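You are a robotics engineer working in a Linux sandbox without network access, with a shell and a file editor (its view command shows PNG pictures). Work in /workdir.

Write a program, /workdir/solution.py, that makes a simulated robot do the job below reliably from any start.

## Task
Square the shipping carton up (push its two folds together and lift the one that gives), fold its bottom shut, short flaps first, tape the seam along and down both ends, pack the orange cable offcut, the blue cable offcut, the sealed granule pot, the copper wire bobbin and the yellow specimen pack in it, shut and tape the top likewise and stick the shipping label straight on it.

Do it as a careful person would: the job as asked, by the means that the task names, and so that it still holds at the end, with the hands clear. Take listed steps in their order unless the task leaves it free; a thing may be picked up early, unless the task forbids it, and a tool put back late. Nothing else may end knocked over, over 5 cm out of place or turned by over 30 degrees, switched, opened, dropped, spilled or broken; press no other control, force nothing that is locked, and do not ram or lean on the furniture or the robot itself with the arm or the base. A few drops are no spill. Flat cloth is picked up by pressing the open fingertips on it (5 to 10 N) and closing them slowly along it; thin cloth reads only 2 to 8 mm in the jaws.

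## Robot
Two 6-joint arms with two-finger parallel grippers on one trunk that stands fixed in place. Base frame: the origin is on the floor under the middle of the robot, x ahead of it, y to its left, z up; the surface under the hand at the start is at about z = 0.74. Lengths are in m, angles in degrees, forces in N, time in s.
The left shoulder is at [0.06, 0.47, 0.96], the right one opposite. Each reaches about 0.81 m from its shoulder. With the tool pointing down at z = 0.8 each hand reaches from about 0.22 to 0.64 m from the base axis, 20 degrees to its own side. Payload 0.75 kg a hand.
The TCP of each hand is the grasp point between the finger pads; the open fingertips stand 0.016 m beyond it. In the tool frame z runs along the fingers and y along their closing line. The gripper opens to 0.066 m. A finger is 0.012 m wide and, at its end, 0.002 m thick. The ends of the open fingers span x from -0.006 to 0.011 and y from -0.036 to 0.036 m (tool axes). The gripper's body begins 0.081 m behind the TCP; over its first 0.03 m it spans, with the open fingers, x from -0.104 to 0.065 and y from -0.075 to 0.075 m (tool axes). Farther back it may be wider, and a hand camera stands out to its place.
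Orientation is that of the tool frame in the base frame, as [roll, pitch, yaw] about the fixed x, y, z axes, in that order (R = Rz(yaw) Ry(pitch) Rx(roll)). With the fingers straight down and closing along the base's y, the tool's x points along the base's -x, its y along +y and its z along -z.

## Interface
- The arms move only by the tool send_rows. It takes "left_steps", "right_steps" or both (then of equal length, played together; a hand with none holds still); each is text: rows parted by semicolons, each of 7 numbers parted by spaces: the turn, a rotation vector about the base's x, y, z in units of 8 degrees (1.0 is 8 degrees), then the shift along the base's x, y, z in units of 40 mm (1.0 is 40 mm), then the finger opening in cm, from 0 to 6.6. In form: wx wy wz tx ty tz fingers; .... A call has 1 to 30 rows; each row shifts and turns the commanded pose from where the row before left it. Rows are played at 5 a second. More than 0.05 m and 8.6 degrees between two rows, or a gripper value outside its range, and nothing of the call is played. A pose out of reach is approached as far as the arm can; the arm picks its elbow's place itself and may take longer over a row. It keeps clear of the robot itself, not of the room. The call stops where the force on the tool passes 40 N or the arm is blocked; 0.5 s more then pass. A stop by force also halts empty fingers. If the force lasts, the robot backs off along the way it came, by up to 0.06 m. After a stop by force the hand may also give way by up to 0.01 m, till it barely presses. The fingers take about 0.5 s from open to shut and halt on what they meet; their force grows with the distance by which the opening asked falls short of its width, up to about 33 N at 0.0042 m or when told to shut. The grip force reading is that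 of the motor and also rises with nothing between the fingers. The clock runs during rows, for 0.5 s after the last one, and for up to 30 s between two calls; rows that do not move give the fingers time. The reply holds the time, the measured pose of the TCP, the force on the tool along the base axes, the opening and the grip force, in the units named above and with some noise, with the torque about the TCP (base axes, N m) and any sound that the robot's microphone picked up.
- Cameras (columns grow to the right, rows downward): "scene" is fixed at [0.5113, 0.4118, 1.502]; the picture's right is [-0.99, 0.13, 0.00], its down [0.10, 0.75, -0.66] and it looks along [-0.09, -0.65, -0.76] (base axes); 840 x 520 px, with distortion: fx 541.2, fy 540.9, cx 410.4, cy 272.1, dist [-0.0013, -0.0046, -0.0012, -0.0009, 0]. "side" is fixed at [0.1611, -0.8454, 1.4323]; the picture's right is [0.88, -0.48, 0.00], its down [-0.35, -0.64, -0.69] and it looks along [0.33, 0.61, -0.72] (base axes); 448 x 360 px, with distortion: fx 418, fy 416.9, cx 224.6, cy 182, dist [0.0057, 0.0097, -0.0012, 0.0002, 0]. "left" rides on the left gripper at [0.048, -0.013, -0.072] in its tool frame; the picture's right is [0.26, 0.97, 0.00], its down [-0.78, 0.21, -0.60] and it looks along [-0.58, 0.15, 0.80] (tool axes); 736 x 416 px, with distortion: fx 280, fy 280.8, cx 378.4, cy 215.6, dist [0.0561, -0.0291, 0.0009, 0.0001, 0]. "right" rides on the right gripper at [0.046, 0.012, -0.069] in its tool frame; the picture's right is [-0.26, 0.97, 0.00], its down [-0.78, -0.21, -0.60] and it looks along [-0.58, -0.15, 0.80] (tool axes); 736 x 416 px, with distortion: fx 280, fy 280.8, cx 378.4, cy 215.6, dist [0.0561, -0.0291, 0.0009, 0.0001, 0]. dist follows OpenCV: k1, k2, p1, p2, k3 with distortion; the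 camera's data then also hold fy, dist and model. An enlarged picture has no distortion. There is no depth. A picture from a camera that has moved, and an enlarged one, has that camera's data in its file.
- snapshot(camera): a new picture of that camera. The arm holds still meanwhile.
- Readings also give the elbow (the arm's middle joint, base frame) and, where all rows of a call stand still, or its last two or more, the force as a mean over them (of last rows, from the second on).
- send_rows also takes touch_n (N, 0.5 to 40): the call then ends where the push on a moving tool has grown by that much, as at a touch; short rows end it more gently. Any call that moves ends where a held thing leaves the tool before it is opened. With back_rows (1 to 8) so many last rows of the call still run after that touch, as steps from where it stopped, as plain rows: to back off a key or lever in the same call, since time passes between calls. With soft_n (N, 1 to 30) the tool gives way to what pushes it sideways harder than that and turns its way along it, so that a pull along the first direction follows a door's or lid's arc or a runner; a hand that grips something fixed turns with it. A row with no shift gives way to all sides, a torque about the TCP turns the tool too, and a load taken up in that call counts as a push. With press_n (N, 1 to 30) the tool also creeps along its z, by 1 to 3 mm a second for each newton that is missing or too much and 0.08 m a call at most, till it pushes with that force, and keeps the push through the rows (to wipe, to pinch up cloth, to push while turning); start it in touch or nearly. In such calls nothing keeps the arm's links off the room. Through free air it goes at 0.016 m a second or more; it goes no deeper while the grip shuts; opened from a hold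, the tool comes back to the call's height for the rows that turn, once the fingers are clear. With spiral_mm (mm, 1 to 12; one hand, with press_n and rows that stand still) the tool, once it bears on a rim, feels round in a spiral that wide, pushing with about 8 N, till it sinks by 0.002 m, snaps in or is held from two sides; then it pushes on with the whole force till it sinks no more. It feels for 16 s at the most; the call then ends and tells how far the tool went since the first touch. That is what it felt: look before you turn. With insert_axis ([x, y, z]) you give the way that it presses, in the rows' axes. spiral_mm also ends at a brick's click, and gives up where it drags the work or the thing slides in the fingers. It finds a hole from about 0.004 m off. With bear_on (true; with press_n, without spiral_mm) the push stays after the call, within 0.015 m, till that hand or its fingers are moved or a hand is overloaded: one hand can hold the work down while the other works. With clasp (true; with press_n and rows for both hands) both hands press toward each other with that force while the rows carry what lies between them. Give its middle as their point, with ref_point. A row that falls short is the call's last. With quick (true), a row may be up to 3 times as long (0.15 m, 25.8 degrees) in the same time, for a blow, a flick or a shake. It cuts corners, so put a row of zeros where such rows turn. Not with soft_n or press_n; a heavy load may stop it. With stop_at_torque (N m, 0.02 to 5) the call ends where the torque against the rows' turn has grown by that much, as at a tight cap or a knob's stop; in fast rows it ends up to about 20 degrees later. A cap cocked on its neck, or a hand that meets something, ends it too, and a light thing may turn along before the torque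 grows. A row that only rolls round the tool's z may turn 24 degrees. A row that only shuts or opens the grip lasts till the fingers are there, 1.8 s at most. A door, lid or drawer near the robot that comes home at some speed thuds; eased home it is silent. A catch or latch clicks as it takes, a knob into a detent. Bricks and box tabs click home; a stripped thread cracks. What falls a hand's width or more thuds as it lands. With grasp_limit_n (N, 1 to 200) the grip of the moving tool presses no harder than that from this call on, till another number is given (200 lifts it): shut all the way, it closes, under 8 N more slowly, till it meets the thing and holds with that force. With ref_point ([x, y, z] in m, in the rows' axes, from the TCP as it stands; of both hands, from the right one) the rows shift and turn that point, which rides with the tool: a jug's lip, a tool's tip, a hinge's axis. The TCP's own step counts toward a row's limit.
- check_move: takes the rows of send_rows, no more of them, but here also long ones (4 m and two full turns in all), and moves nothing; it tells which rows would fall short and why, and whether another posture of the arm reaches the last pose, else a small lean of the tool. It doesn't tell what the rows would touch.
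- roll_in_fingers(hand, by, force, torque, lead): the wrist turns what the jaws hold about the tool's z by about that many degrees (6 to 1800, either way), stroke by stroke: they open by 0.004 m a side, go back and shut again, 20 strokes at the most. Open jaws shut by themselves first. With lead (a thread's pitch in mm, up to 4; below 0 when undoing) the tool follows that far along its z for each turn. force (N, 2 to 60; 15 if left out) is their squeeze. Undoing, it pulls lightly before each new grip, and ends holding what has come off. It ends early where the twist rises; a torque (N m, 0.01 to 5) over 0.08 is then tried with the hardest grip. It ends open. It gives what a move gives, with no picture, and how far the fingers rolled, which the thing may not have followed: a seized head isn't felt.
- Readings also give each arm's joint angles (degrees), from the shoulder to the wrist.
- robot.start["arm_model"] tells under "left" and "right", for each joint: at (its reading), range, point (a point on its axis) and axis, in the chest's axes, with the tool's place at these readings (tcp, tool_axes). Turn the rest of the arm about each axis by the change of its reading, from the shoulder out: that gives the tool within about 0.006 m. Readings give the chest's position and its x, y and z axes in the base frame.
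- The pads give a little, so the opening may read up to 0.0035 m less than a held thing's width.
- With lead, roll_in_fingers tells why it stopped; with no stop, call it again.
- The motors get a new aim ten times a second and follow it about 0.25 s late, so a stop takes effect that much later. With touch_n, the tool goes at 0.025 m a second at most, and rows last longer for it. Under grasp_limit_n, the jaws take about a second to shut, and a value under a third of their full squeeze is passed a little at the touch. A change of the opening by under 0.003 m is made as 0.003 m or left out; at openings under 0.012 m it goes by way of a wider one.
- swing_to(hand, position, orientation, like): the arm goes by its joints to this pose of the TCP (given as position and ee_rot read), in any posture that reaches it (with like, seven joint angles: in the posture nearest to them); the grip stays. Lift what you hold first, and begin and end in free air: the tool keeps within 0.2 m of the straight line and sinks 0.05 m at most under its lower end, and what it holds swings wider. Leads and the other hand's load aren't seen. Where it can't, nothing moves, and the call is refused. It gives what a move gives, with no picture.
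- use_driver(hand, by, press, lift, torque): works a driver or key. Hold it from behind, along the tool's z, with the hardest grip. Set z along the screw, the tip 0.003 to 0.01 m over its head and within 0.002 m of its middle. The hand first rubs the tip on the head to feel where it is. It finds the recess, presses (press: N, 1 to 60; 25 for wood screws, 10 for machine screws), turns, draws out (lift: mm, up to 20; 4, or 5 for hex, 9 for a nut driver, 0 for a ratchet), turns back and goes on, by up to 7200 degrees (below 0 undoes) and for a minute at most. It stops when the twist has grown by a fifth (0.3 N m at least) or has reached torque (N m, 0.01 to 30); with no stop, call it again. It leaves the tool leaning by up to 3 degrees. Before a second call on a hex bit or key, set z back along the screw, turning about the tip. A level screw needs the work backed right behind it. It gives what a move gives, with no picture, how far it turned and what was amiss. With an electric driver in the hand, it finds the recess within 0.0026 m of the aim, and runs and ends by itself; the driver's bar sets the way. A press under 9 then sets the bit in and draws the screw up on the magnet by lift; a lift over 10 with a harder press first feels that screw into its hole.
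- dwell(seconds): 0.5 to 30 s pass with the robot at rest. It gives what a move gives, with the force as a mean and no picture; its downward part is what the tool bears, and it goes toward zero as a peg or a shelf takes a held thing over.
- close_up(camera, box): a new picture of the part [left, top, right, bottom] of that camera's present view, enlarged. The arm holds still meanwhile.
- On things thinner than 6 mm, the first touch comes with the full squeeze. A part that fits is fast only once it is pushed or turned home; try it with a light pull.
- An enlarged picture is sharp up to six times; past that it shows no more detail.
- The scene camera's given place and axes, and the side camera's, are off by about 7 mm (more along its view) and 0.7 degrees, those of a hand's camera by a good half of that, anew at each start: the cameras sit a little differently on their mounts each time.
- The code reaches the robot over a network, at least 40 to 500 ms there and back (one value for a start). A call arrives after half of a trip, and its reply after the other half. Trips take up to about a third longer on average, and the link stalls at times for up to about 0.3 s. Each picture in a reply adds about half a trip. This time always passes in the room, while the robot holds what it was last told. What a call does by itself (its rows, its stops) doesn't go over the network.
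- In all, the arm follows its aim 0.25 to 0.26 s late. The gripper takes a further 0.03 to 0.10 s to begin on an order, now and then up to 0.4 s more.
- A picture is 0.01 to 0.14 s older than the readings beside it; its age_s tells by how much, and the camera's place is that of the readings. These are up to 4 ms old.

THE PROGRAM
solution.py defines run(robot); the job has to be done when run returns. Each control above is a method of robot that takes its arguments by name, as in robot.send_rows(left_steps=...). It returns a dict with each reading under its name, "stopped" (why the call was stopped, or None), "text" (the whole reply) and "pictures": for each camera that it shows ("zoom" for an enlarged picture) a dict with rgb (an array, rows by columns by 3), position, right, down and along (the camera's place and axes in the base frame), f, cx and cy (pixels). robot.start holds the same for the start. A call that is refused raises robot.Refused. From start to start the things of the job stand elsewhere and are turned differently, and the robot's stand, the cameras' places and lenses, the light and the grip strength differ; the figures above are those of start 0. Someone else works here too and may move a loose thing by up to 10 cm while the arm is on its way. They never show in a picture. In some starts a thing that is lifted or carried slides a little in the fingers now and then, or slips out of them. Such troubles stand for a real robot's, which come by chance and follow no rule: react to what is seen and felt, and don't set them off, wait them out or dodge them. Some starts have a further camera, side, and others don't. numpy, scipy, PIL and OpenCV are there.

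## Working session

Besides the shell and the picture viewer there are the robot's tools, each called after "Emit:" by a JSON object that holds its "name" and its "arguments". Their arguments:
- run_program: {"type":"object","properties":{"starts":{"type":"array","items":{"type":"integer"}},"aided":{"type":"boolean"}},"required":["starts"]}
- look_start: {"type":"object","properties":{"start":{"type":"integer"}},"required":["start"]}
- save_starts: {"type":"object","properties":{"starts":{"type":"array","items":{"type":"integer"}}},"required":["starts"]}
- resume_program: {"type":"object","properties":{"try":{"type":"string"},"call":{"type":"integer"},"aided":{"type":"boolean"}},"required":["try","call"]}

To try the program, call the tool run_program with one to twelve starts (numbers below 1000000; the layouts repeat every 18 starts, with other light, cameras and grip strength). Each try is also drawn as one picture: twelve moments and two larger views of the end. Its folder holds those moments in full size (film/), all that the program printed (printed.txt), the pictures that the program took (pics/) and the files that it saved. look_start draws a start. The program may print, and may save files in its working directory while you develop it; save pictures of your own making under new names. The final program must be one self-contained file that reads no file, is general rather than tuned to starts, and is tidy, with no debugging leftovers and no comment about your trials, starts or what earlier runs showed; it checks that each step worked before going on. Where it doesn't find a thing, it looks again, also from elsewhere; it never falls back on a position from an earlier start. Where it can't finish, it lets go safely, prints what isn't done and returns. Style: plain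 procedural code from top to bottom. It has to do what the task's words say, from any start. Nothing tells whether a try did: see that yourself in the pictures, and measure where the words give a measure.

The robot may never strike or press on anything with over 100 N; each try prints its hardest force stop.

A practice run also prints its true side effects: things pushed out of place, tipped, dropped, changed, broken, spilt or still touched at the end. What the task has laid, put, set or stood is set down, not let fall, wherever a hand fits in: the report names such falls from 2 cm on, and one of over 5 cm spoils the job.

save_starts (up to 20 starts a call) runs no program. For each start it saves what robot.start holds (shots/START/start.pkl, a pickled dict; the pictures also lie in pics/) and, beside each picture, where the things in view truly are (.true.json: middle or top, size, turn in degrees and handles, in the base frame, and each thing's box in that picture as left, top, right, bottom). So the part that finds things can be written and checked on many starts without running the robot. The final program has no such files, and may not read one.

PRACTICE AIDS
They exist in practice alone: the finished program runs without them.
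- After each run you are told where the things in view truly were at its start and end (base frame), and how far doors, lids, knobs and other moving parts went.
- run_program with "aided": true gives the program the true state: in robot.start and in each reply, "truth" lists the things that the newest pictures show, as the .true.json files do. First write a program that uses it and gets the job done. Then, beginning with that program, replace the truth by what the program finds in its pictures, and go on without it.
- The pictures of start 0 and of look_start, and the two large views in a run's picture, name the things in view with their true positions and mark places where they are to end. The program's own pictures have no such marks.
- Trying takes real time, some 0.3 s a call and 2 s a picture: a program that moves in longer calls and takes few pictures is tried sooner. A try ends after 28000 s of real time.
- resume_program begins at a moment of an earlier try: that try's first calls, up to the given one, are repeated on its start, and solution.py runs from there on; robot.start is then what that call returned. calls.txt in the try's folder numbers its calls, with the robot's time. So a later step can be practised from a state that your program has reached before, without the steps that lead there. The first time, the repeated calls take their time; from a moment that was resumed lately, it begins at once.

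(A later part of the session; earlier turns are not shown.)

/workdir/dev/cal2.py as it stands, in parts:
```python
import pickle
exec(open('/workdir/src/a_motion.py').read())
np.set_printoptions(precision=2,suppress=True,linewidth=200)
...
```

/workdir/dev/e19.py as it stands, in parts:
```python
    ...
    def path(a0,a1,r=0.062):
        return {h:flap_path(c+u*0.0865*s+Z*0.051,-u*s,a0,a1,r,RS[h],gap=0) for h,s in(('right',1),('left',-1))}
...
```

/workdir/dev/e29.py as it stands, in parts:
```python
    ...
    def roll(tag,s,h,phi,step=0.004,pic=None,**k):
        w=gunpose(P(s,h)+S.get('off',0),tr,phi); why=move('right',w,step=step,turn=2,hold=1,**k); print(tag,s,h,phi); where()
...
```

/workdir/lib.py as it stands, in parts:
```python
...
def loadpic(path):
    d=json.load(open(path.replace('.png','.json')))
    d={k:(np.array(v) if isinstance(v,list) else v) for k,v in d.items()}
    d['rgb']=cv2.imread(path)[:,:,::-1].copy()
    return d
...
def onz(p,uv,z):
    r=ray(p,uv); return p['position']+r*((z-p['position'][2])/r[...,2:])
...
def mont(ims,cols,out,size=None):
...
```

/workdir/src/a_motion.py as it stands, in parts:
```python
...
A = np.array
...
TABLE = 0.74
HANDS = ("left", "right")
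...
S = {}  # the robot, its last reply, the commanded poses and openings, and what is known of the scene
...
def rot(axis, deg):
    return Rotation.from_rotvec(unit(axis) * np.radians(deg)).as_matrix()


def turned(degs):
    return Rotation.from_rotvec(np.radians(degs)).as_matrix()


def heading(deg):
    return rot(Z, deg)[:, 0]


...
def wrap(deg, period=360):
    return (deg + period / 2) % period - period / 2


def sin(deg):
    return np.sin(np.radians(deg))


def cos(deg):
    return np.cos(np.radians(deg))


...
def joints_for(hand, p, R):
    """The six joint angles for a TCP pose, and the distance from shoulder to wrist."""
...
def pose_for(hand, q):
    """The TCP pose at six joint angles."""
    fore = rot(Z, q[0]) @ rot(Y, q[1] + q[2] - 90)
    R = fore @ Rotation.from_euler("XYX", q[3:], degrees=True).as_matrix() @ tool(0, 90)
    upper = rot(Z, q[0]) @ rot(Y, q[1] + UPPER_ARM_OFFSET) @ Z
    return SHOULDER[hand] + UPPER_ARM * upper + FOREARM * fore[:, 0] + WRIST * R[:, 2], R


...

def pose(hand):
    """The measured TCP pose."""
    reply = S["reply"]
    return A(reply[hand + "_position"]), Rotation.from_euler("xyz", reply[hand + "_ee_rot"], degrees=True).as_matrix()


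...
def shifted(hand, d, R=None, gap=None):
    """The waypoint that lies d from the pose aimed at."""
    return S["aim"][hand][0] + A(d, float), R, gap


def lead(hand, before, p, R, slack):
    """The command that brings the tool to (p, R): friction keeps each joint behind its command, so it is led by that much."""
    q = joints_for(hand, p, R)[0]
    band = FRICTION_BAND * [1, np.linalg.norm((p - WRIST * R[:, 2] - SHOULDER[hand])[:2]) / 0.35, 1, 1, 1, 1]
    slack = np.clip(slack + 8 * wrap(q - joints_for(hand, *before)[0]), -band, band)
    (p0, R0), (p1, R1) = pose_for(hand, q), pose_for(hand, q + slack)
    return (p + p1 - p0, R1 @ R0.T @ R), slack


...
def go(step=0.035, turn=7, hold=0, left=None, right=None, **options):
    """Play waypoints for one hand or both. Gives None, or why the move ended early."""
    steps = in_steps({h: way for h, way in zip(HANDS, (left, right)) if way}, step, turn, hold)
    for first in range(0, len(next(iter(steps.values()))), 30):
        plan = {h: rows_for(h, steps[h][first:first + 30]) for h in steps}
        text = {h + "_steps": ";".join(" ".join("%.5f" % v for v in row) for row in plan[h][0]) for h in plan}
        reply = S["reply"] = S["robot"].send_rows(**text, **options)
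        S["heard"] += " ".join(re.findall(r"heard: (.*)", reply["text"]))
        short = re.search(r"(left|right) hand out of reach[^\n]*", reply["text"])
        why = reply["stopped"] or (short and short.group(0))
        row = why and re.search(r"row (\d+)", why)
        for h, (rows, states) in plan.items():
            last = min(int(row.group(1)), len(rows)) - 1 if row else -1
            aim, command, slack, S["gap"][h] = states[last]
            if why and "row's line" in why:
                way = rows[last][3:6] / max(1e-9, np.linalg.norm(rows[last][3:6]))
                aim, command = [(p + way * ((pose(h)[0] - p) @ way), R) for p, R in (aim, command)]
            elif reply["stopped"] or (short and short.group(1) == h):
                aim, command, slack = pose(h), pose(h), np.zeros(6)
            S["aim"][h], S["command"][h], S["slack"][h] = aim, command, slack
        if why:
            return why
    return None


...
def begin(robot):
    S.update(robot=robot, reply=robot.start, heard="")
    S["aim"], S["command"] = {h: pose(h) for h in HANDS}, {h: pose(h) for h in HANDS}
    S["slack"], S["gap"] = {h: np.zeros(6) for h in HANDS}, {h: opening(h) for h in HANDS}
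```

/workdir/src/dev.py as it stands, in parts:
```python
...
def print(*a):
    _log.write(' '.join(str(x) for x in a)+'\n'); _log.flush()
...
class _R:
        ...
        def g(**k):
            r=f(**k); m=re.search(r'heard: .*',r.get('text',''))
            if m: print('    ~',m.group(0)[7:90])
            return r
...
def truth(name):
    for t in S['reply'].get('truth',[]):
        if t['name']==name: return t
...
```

View /tmp/a.png

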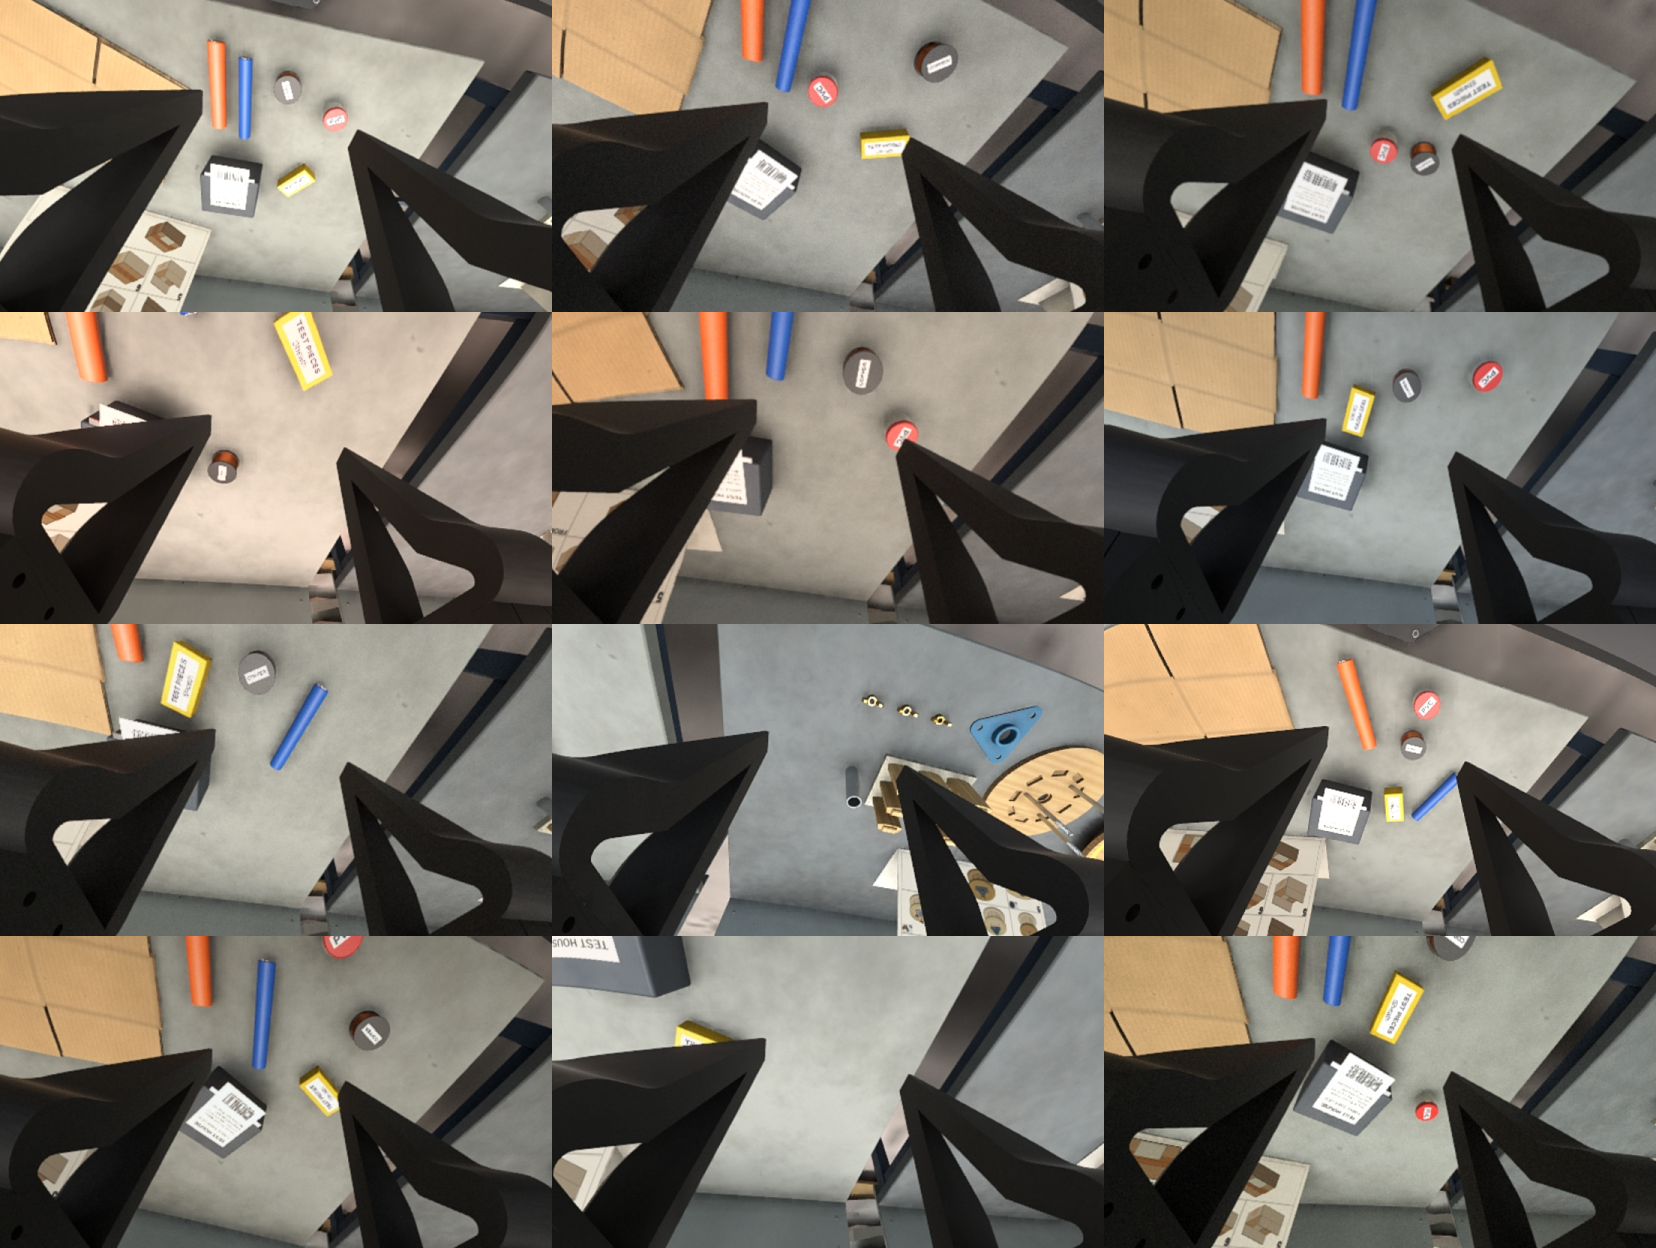

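```bash
cd /workdir && python3 - <<'E'
from lib import *
H=np.zeros((700,800,3)); W=np.zeros((700,800))
for s in range(18):
  for h in('left','right'):
    p=loadpic(f'shots/{s}/pics/000_{h}.png'); im=cv2.GaussianBlur(p['rgb'].astype(np.float32),(0,0),0.8)
    uv=np.stack(np.meshgrid(np.arange(736.),np.arange(416.)),-1); P=onz(p,uv,0.74); m=(P[...,0]>0.22)&(P[...,0]<0.66)&(P[...,1]>-0.8)&(P[...,1]<0.33)
    f=im[m]; l=np.log(f+5); g=(np.abs(l[:,1]-l[:,2])<0.16)&(np.abs(l[:,0]-l[:,1])<0.2)&(f[:,1]>70)
    if g.sum()<3000: continue
    grey=np.median(f[g],0); n=im/grey; l=np.log(n+0.04); c1=l[...,0]-l[...,1]; c2=l[...,1]-l[...,2]
    flat=cv2.dilate(c1,np.ones((3,3)))-cv2.erode(c1,np.ones((3,3)))+cv2.dilate(c2,np.ones((3,3)))-cv2.erode(c2,np.ones((3,3)))<0.15
    k=m&flat&(n.max(2)>0.25); x=np.clip((c1[k]+1)*280,0,799).astype(int); y=np.clip((1.6-c2[k])*260,0,699).astype(int)
    np.add.at(H,(y,x),n[k]); np.add.at(W,(y,x),1)
    print(s,h[0],grey.round(),end='; ')
H=cv2.blur(H,(3,3));W=cv2.blur(W,(3,3))
im=np.clip(H/(W[...,None]+1e-9)*170,0,255); a=np.clip(np.log1p(W*5)/3,0,1)[...,None]; im=(im*a+255*(1-a)).astype(np.uint8)[:,:,::-1].copy()
for v in np.arange(-1,1.9,0.2):
    cv2.line(im,(int((v+1)*280),0),(int((v+1)*280),699),(220,220,220),1); cv2.putText(im,'%.1f'%v,(int((v+1)*280),12),0,0.35,(0,0,0))
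    cv2.line(im,(0,int((1.6-v)*260)),(799,int((1.6-v)*260)),(220,220,220),1); cv2.putText(im,'%.1f'%v,(0,int((1.6-v)*260)),0,0.35,(0,0,0))
cv2.imwrite('/tmp/a.png',im)
E
```

```text
0 l [192. 188. 174.]; 0 r [179. 175. 163.]; 1 l [162. 160. 152.]; 1 r [151. 152. 147.]; 2 l [136. 137. 129.]; 2 r [144. 153. 147.]; 3 l [216. 197. 178.]; 3 r [214. 219. 210.]; 4 l [169. 159. 144.]; 4 r [125. 130. 127.]; 5 l [144. 149. 147.]; 5 r [136. 143. 146.]; 6 l [168. 166. 155.]; 6 r [173. 180. 177.]; 7 l [193. 196. 187.]; 7 r [188. 188. 179.]; 8 l [180. 176. 165.]; 8 r [149. 150. 141.]; 9 l [141. 139. 127.]; 9 r [103. 100.  90.]; 10 l [181. 182. 173.]; 10 r [178. 185. 181.]; 11 l [162. 164. 152.]; 11 r [146. 151. 144.]; 12 l [177. 184. 179.]; 12 r [180. 185. 180.]; 13 l [188. 182. 163.]; 13 r [191. 184. 163.]; 14 l [153. 151. 139.]; 14 r [154. 154. 147.]; 15 l [196. 194. 177.]; 15 r [167. 171. 165.]; 16 l [144. 151. 146.]; 16 r [146. 152. 144.]; 17 l [146. 149. 145.]; 17 r [155. 155. 146.]; 
```

View /tmp/a.png

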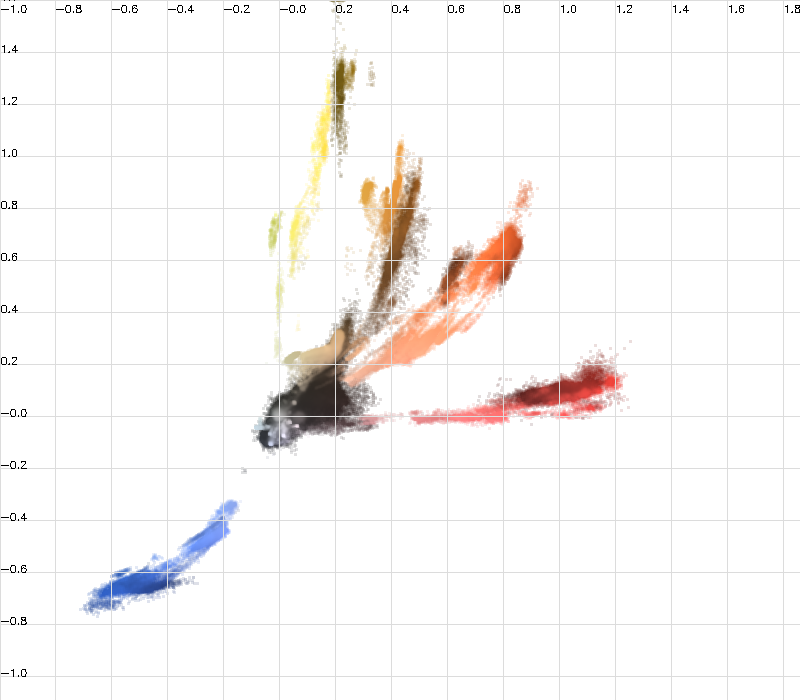

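```bash
cd /workdir && python3 - <<'E'
s=open('src/a_motion.py').read()
s=s.replace('''def pose(hand):
    """The measured TCP pose."""
    reply = S["reply"]
    return A(reply[hand + "_position"]), Rotation.from_euler("xyz", reply[hand + "_ee_rot"], degrees=True).as_matrix()
''','''def bent(hand, p, R, joints, shift):
    """A TCP pose after each joint has turned on a little and the arm's foot has shifted."""
    q = joints_for(hand, p - shift * (joints @ joints > 0) * 0, R)[0]
    (p0, R0), (p1, R1) = pose_for(hand, q), pose_for(hand, q + joints)
    return p + p1 - p0 + shift, R1 @ R0.T @ R


def reading(hand):
    reply = S["reply"]
    return A(reply[hand + "_position"]), Rotation.from_euler("xyz", reply[hand + "_ee_rot"], degrees=True).as_matrix()


def pose(hand):
    """The true TCP pose: the reading, put right by the arm's calibration."""
    return bent(hand, *reading(hand), S["error"][hand][:6], S["error"][hand][6:9])
'''.replace("p - shift * (joints @ joints > 0) * 0","p"))
s=s.replace('''    (p0, R0), (p1, R1) = pose_for(hand, q), pose_for(hand, q + slack)
    return (p + p1 - p0, R1 @ R0.T @ R), slack
''','''    return bent(hand, p, R, slack - S["error"][hand][:6], -S["error"][hand][6:9]), slack
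''')
s=s.replace('''                aim, command = [(p + way * ((pose(h)[0] - p) @ way), R) for p, R in (aim, command)]
''','''                aim, command = [(p + way * ((now(h)[0] - p) @ way), R) for (p, R), now in ((aim, pose), (command, reading))]
''')
s=s.replace("aim, command, slack = pose(h), pose(h), np.zeros(6)","aim, command, slack = pose(h), reading(h), np.zeros(6)")
s=s.replace('''    S.update(robot=robot, reply=robot.start, heard="")
''','''    S.update(robot=robot, reply=robot.start, heard="", error={h: np.zeros(15) for h in HANDS}, grey={})
''')
s=s.replace('''S["aim"], S["command"] = {h: pose(h) for h in HANDS}, {h: pose(h) for h in HANDS}''','''S["aim"], S["command"] = {h: pose(h) for h in HANDS}, {h: reading(h) for h in HANDS}''')
open('src/a_motion.py','w').write(s)
E
cat > src/b_vision.py <<'E'


# ---------------------------------------------------------------- pictures

# hue from, hue to, strength from, strength to, least brightness; all against the grey of the table
COLOURS = {"card": (42, 95, 0.14, 0.55, 0.25), "yellow": (76, 100, 0.42, 9, 0.2), "tape": (48, 75, 0.5, 9, 0.2),
           "orange": (20, 48, 0.36, 9, 0.3), "copper": (25, 55, 0.4, 9, 0.1), "red": (-12, 17, 0.25, 9, 0.2),
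           "blue": (200, 260, 0.25, 9, 0.15)}
DARK = 0.36
MARGIN = 8


def view_of(camera, picture):
    """A picture without its distortion, with the camera's data and, for a hand's camera, that hand's reading."""
    K = A([[picture["f"], 0, picture["cx"]], [0, picture.get("fy", picture["f"]), picture["cy"]], [0, 0, 1]])
    size = picture["rgb"].shape[1::-1]
    maps = cv2.initUndistortRectifyMap(K, A(picture.get("dist", np.zeros(5)), float), None, K, size, cv2.CV_32FC1)
    rgb = cv2.remap(np.ascontiguousarray(picture["rgb"], np.float32), *maps, cv2.INTER_LINEAR, borderMode=cv2.BORDER_REPLICATE)
    view = dict(camera=camera, K=K, size=A(size), given=(A(picture["position"]), A([picture[k] for k in ("right", "down", "along")]).T),
                read=reading(camera) if camera in HANDS else None)
    rgb = cv2.GaussianBlur(rgb, (0, 0), 0.7)
    if camera not in S["grey"]:
        S["grey"][camera] = table_grey(view, rgb)
    view["rgb"] = rgb / S["grey"][camera]
    red, green, blue = np.log(view["rgb"] + 0.04).transpose(2, 0, 1)
    view.update(hue=np.degrees(np.arctan2(green - blue, red - green)), strength=np.hypot(red - green, green - blue),
                bright=view["rgb"].max(2))
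    return view


def table_grey(view, rgb):
    spots = np.mgrid[0.25:0.62:0.004, -0.7:0.3:0.004, TABLE:TABLE + 1].reshape(3, -1).T
    colours = sample(rgb, project(view, spots)[None])[0]
    steps = np.abs(np.diff(np.log(colours + 5), axis=1))
    return np.median(colours[(steps.max(1) < 0.17) & (colours[:, 1] > 65)], 0).astype(np.float32)


def look(camera):
    return view_of(camera, S["robot"].snapshot(camera=camera)["pictures"][camera])


def placed(view, error=None):
    """The true place and axes of the camera that took a picture."""
    if not view["read"]:
        return view["given"]
    error = S["error"][view["camera"]] if error is None else error
    if view.get("known", (None,))[0] != error.tobytes():
        (p, R), (place, axes) = view["read"], view["given"]
        q, Q = bent(view["camera"], p, R, error[:6], error[6:9])
        view["known"] = error.tobytes(), (q + Q @ (R.T @ (place - p) + error[9:12]), Q @ turned(error[12:]) @ R.T @ axes)
    return view["known"][1]


def project(view, points, error=None):
    place, axes = placed(view, error)
    d = (A(points) - place) @ axes
    return d[..., :2] / np.maximum(d[..., 2:], 0.01) * np.diag(view["K"])[:2] + view["K"][:2, 2]


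def on_level(view, pixels, z):
    """Where the rays through these pixels meet the height z."""
    place, axes = placed(view)
    flat = (A(pixels, float) - view["K"][:2, 2]) / np.diag(view["K"])[:2]
    rays = flat @ axes[:, :2].T + axes[:, 2]
    return place + rays * (z - place[2]) / np.minimum(rays[..., 2:], -0.02)


def sample(image, pixels):
    return cv2.remap(image, np.float32(np.clip(pixels, -9, 9999)), None, cv2.INTER_LINEAR, borderValue=0)


def in_frame(view, pixels):
    return ((pixels > MARGIN) & (pixels < view["size"] - MARGIN)).all(-1)


def ramp(value, at, width):
    return np.clip((value - at) / width + 0.5, 0, 1)


def likeness(view, colour):
    """How much each pixel looks like a colour, from 0 to 1."""
    if colour not in view:
        first, last, weak, strong, dim = COLOURS[colour]
        off = np.abs(wrap(view["hue"] - (first + last) / 2))
        view[colour] = np.float32(ramp(-off, (first - last) / 2, 8) * ramp(view["strength"], weak, 0.6 * weak)
                                  * ramp(-view["strength"], -strong, 0.15) * ramp(view["bright"], dim, 0.1))
    return view[colour]


# ---------------------------------------------------------------- fitting shapes to outlines

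def outline(view, corners, sizes, clear):
    """Points on the outline of a union of convex parts, each as two corners, a share between them and an outward normal."""
    ends = np.cumsum([0, *sizes])
    hulls = [a + cv2.convexHull(np.float32(corners[a:b]), returnPoints=False)[:, 0] for a, b in zip(ends, ends[1:])]
    cover = np.zeros(view["size"][::-1], np.float32)
    for hull in hulls:
        cv2.fillConvexPoly(cover, np.int32(np.round(corners[hull] * 16)), 1, shift=4)
    i, j = np.concatenate(hulls), np.concatenate([np.roll(hull, -1) for hull in hulls])
    length = np.linalg.norm(corners[j] - corners[i], axis=1)
    count = np.clip(np.round(length / 6), 1, 400).astype(int) * (length > 1)
    i, j, t = np.repeat(i, count), np.repeat(j, count), np.concatenate([(np.arange(n) + 0.5) / max(n, 1) for n in count])[:, None]
    points, normals = corners[i] * (1 - t) + corners[j] * t, (corners[j] - corners[i]) @ [[0, -1], [1, 0]] / np.repeat(length, count)[:, None]
    beyond = sample(cover, points[None] + normals[None] * np.linspace(2, clear, 4)[:, None, None]) if len(i) else np.zeros((1, 0))
    keep = in_frame(view, points) & (beyond.max(0) < 0.5)
    return i[keep], j[keep], t[keep], points[keep], normals[keep]


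def match(view, corners, sizes, colour, width):
    """Seek the edge of a colour across the outline, up to width pixels off. Dark pixels may be fingers and tell nothing."""
    i, j, t, points, normals = outline(view, corners, sizes, max(2.5, width / 2))
    steps = np.arange(-width - 2, width + 2.01, 0.5)
    pixels = points[:, None] + normals[:, None] * steps[:, None]
    if not len(i):
        return i, j, t, points, normals, 0
    like, lit = sample(likeness(view, colour), pixels), in_frame(view, pixels)
    lit &= (sample(view["bright"], pixels) > DARK) | (like > 0.5) | (colour in ("white", "dull"))
    drop = (like[:, :-8] - like[:, 8:]) * lit[:, 8:] * lit[:, :-8]
    offsets = steps[4:-4]
    best = np.argmax(drop * (1 - 0.35 * (offsets / width) ** 2), 1)
    weights = np.clip(drop - 0.3, 0, 1) * (np.abs(np.arange(len(offsets)) - best[:, None]) <= 6)
    found = drop[np.arange(len(i)), best] > 0.5
    edges = points + normals * (weights @ offsets / (weights.sum(1) + 1e-9))[:, None]
    seen = found | (lit[:, len(steps) // 2 - 5] & lit[:, len(steps) // 2 + 5])
    return i[found], j[found], t[found], edges[found], normals[found], seen.sum()


def fit(views, shape, guess, spread, widths=(20, 12, 6, 3), errors=None, more=None):
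    """Fit the parameters of a shape, a list of (colour, convex parts), to its outlines in the views.

    Gives the parameters, how far each may still be off, and for each view how many outline points agree and how many were seen."""
    guess, spread = A(guess, float), A(spread, float)
    x = guess.copy()

    def drawn(x):
        bodies = [(colour, np.concatenate(parts), [len(part) for part in parts]) for colour, parts in shape(x)]
        return [(view, project(view, points, errors and errors(x)[view["camera"]]), sizes, colour)
                for view in views for colour, points, sizes in bodies]

    def misses(x):
        return [((c[i] * (1 - t) + c[j] * t - edges) * normals).sum(1) for (_, c, _, _), (i, j, t, edges, normals, _) in zip(drawn(x), matches)]

    def misfit(x):
        return np.concatenate([*misses(x), more(x) if more else []])

    for width in widths:
        matches = [match(*body, width) for body in drawn(x)]
        r = misfit(x)
        J = np.stack([(misfit(x + step) - r) / 0.01 for step in np.diag(spread) * 0.01], 1)
        move_by, held = np.zeros(len(x)), len(r) - (len(more(x)) if more else 0)
        for scale in np.geomspace(width / 2, max(1, width / 6), 6):
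            weights = np.r_[0.1 / (1 + ((r + J @ move_by)[:held] / scale) ** 2) ** 2 / max(1, width / 4), np.ones(len(r) - held)]
            H = J.T @ (J * weights[:, None]) + np.eye(len(x))
            move_by = -np.linalg.solve(H, J.T @ (weights * r) + (x - guess) / spread)
        x = x + move_by * spread
    agree = A([((np.abs(miss) < 2).sum(), m[5]) for miss, m in zip(misses(x), matches)]).reshape(len(views), -1, 2).sum(1)
    return x, np.sqrt(np.diag(np.linalg.inv(H))) * spread, agree


def frame(x, y, az, z=TABLE):
    """A function that takes points from a thing's own axes to the base frame."""
    R = rot(Z, az)
    return lambda points: A(points, float) @ R.T + [x, y, z]


def block(x, y, z):
    return A([(a, b, c) for a in x for b in y for c in z], float)


def drum(radius, z, centre=(0, 0), corners=16):
    return A([(centre[0] + radius * cos(a), centre[1] + radius * sin(a), h) for a in np.arange(corners) * 360 / corners for h in z])
E
cat > dev/vt.py <<'E'
# offline test bench for the vision code
import sys,pickle,glob,os,json,time; sys.path.insert(0,'/workdir')
import lib
for _f in sorted(glob.glob('/workdir/src/[a-c]_*.py')): exec(compile(open(_f).read(),_f,'exec'))
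np.set_printoptions(precision=2,suppress=True,linewidth=200)
def reset(): S.clear(); S.update(error={h:np.zeros(15) for h in HANDS},grey={})
def img(v): return np.clip(v['rgb']*160,0,255).astype(np.uint8)[:,:,::-1].copy()
def draw(v,shape,im=None,col=(0,255,0)):
    im=img(v) if im is None else im
    for colour,parts in shape:
        c=project(v,np.concatenate(parts)); i,j,t,p,n=outline(v,c,[len(q) for q in parts],2.5)
        for q in p: cv2.circle(im,tuple(np.int32(q*16)),16,col,-1,cv2.LINE_AA,4)
    return im
def topview(v,x0,x1,y0,y1,z,res):
    g=np.stack(np.meshgrid(np.arange(y1,y0,-res),np.arange(x1,x0,-res)),-1)[...,::-1]; P=np.concatenate([g,np.full(g.shape[:2]+(1,),z)],-1)
    return cv2.remap(img(v),np.float32(project(v,P)),None,cv2.INTER_CUBIC)
def load44(s):
    reset(); d=f'/workdir/runs/044_start{s}'; T=[t for t in pickle.load(open(d+'/truth.pkl','rb')) if t['name']=='shipping carton'][0]; V=[]
    for f,(h,r,cam,sl) in zip([f for f in sorted(glob.glob(d+'/pics/*[t].png')) if '/000' not in f],pickle.load(open(d+'/rec.pkl','rb'))):
        S['reply']=r; V.append(view_of(h,lib.loadpic(f)))
    return V,T
E
cat > /tmp/t.py <<'E'
exec(open('/workdir/dev/vt.py').read())
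def tips(views):
    v=views[0]; b=np.sort([w['bright'] for w in views],0)[-1 if len(views)<3 else -2]; p,R=v['read']; out=[]
    for side in(-1,1):
        c=A([0.006,side*0.033,0.016]); at,to=project(v,p+A([c,c+A([1,-0.7*side,1])*0.001])@R.T,np.zeros(15))
        lo=np.int32(at)-45; w=b[lo[1]:lo[1]+90,lo[0]:lo[0]+90]; m=w<0.5*(np.percentile(w,5)+np.percentile(w,70))
        n,lab,st,_=cv2.connectedComponentsWithStats(np.uint8(m)); k=1+np.argmax(st[1:,4]); px=np.argwhere(lab==k)[:,::-1]+lo
        out.append((px[np.argmax(px@(to-at))],at))
    return out
R_={h:[] for h in HANDS}
for s in range(18):
    reset(); st=S['reply']=pickle.load(open(f'/workdir/shots/{s}/start.pkl','rb'))
    for h in HANDS:
        v=view_of(h,st['pictures'][h]); R_[h].append(np.concatenate([a-b for a,b in tips([v])]))
for h in HANDS: print(h,np.median(R_[h],0),np.std(R_[h],0)); print(A(R_[h]).round().astype(int).T)
E
python3 /tmp/t.py
```

```text
left [ 0.61 -5.17  2.76 -3.93] [20.19 14.8   9.06  6.51]
[[-17   0  10  -5 -15  43  -1   0  13  44  -3  44 -15  42   1   0   5   3]
 [-22  -5  -9  -4 -23  22  -3   1  -4  37  -5  -7 -20   5 -26  -6 -10  -1]
 [  6   6   5 -12  -1   0  -9  -2  10 -10   3 -10   5   2  27  10  -5   4]
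 [-14  -3  -8  -5 -16   0  -2   2  -3   6  -1  -5 -11 -13 -15   0 -11   2]]
right [-3.87 -5.69  1.36 -8.24] [10.15  7.66 14.59 15.54]
[[ 12   1   3 -11  -6  15  -1  -9  18  -5  -1 -21  10  -9  -2 -12 -10 -10]
 [  0  -8  -6   0   0   1 -22 -17   1   0 -14 -18 -10 -15  -8  -3  -6   4]
 [ -9  -2  -8  -4 -12   8  26 -15   9   5   1   2  20  14   2  -1  40 -20]
 [  6 -10  -4  -1   1   2 -45 -19   4  -4 -17 -28 -16 -25 -11  -7 -46   8]]
```

```bash
cd /workdir && cat > src/c_things.py <<'E'


# ---------------------------------------------------------------- calibration

ERROR_SPREAD = A([0.5, 0.5, 0.5, 2, 2, 2, 0.005, 0.005, 0.005, 0.003, 0.003, 0.003, 0.4, 0.4, 0.4])
FINGER_CORNERS = A([[0.0075, -0.033, 0.017], [0.0075, 0.033, 0.017]])


def flat_shape(x):
    place = frame(*x[:3])
    return [("card", [place(block(*sides)) for sides in (
        ((-0.203, 0.033), (-0.1365, 0.1365), (0.001, 0.003)), ((-0.033, 0.204), (-0.1365, 0.1365), (0.011, 0.0135)),
        ((-0.203, -0.035), (-0.132, 0.132), (0.008,)))])]


def finger_corners(views):
    """Where the corners of the open fingertips lie in a hand's pictures; they are what stays dark in all of them."""
    bright, (p, R) = np.max([view["bright"] for view in views], 0), views[0]["read"]
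    found = []
    for corner in FINGER_CORNERS:
        at, beyond = project(views[0], p + A([corner, corner + A([1, -20 * corner[1], 1]) / 1000]) @ R.T, np.zeros(15))
        left, top = np.int32(at) - 50
        patch = bright[top:top + 100, left:left + 100]
        _, labels, stats, _ = cv2.connectedComponentsWithStats(np.uint8(patch < np.percentile(patch, [5, 70]).mean()))
        pixels = np.argwhere(labels == 1 + np.argmax(stats[1:, 4]))[:, ::-1] + [left, top]
        found.append(pixels[np.argmax(pixels @ (beyond - at))])
    return A(found)


def calibrate(views, flat):
    """Find the errors of both arms and cameras, and the flat carton's pose, from pictures of it."""
    first = {h: next(view for view in views if view["camera"] == h) for h in HANDS}
    corners = {h: finger_corners([view for view in views if view["camera"] == h]) for h in HANDS}

    def errors(x):
        return {"left": x[3:18], "right": x[18:]}

    def corner_misses(x):
        on_hand = {h: np.r_[np.zeros(9), errors(x)[h][9:]] for h in HANDS}
        return np.ravel([project(first[h], first[h]["read"][0] + FINGER_CORNERS @ first[h]["read"][1].T, on_hand[h]) - corners[h] for h in HANDS]) / 2

    x, sd, agree = fit(views, flat_shape, np.r_[flat, np.zeros(30)], np.r_[0.05, 0.05, 10, ERROR_SPREAD, ERROR_SPREAD],
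                      (45, 35, 25, 18, 12, 8, 5, 3), errors, corner_misses)
    return x[:3], errors(x), agree
E
cat > /tmp/t.py <<'E'
exec(open('/workdir/dev/vt.py').read())
ims=[]
for s in(14,3,6):
    V,T=load44(s); m=A(T['centre'])+heading(T['yaw'])*0.085; t=time.time()
    x,err,ag=calibrate(V,[m[0]+0.01,m[1]-0.01,T['yaw']+3]); S['error']=err
    print(s,'%.1fs'%(time.time()-t),(x-[m[0],m[1],T['yaw']])*[1e3,1e3,1],(ag[:,0]/ag[:,1]*100).astype(int))
    for h in HANDS: print('  ',h,err[h]*np.r_[[1]*6,[1e3]*6,[1]*3])
    if s==6:
        for k in(1,4,12):
            v=V[k]; im=draw(v,flat_shape(x)); ims.append(im)
            ims.append(topview(v,0.28,0.6,-0.43,0.03,0.748,0.0006))
lib.mont(ims,2,'/tmp/a.png',(766,500))
E
python3 /tmp/t.py
```

```text
14 2.3s [3.82 1.84 0.3 ] [76 77 91 93 84 85 81 83 89 93 75 88 79 82 76 77 78 69 73 73 62 73 79 82 78 84 68 81]
   left [ 0.06  0.07 -0.29  0.83  1.37 -3.47  4.61 -1.13 -3.23 -9.14 -0.4   8.21  0.14 -0.1  -0.13]
   right [ 0.69  0.33 -0.22 -1.02 -2.22 -2.31 -4.53  1.01  1.68 -1.27  1.17  0.86  0.1  -0.59 -0.03]
3 2.3s [ 2.31 -2.74 -0.58] [78 97 95 85 96 80 87 92 70 63 89 83 81 78 74 73 76 81 83 64 85 75 62 88 85 98 80 80]
   left [-0.44  0.06 -0.17  2.25 -0.15  1.32 -0.75 -2.52 -1.63  3.07  2.05 -3.66 -0.59 -0.21 -0.04]
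   right [ 0.32  0.41 -0.44 -2.24  0.53 -2.52  0.75  2.41  0.92 -1.5   0.95  3.21 -0.13  0.54 -0.11]
6 2.4s [-1.6  -4.26 -0.06] [87 95 79 97 88 80 71 85 89 84 91 89 83 80 73 87 87 91 70 79 90 87 80 83 76 88 78 74]
   left [-0.43 -0.42 -0.59 -0.24  0.23 -1.07  0.24  1.68 -4.69  2.71 -0.   -3.37 -0.23 -0.15 -0.13]
   right [ 0.47  0.48 -0.33 -2.27  0.37  0.42 -0.18 -1.75  1.98 -2.54 -3.73 -0.16  0.22 -0.49  0.06]
```

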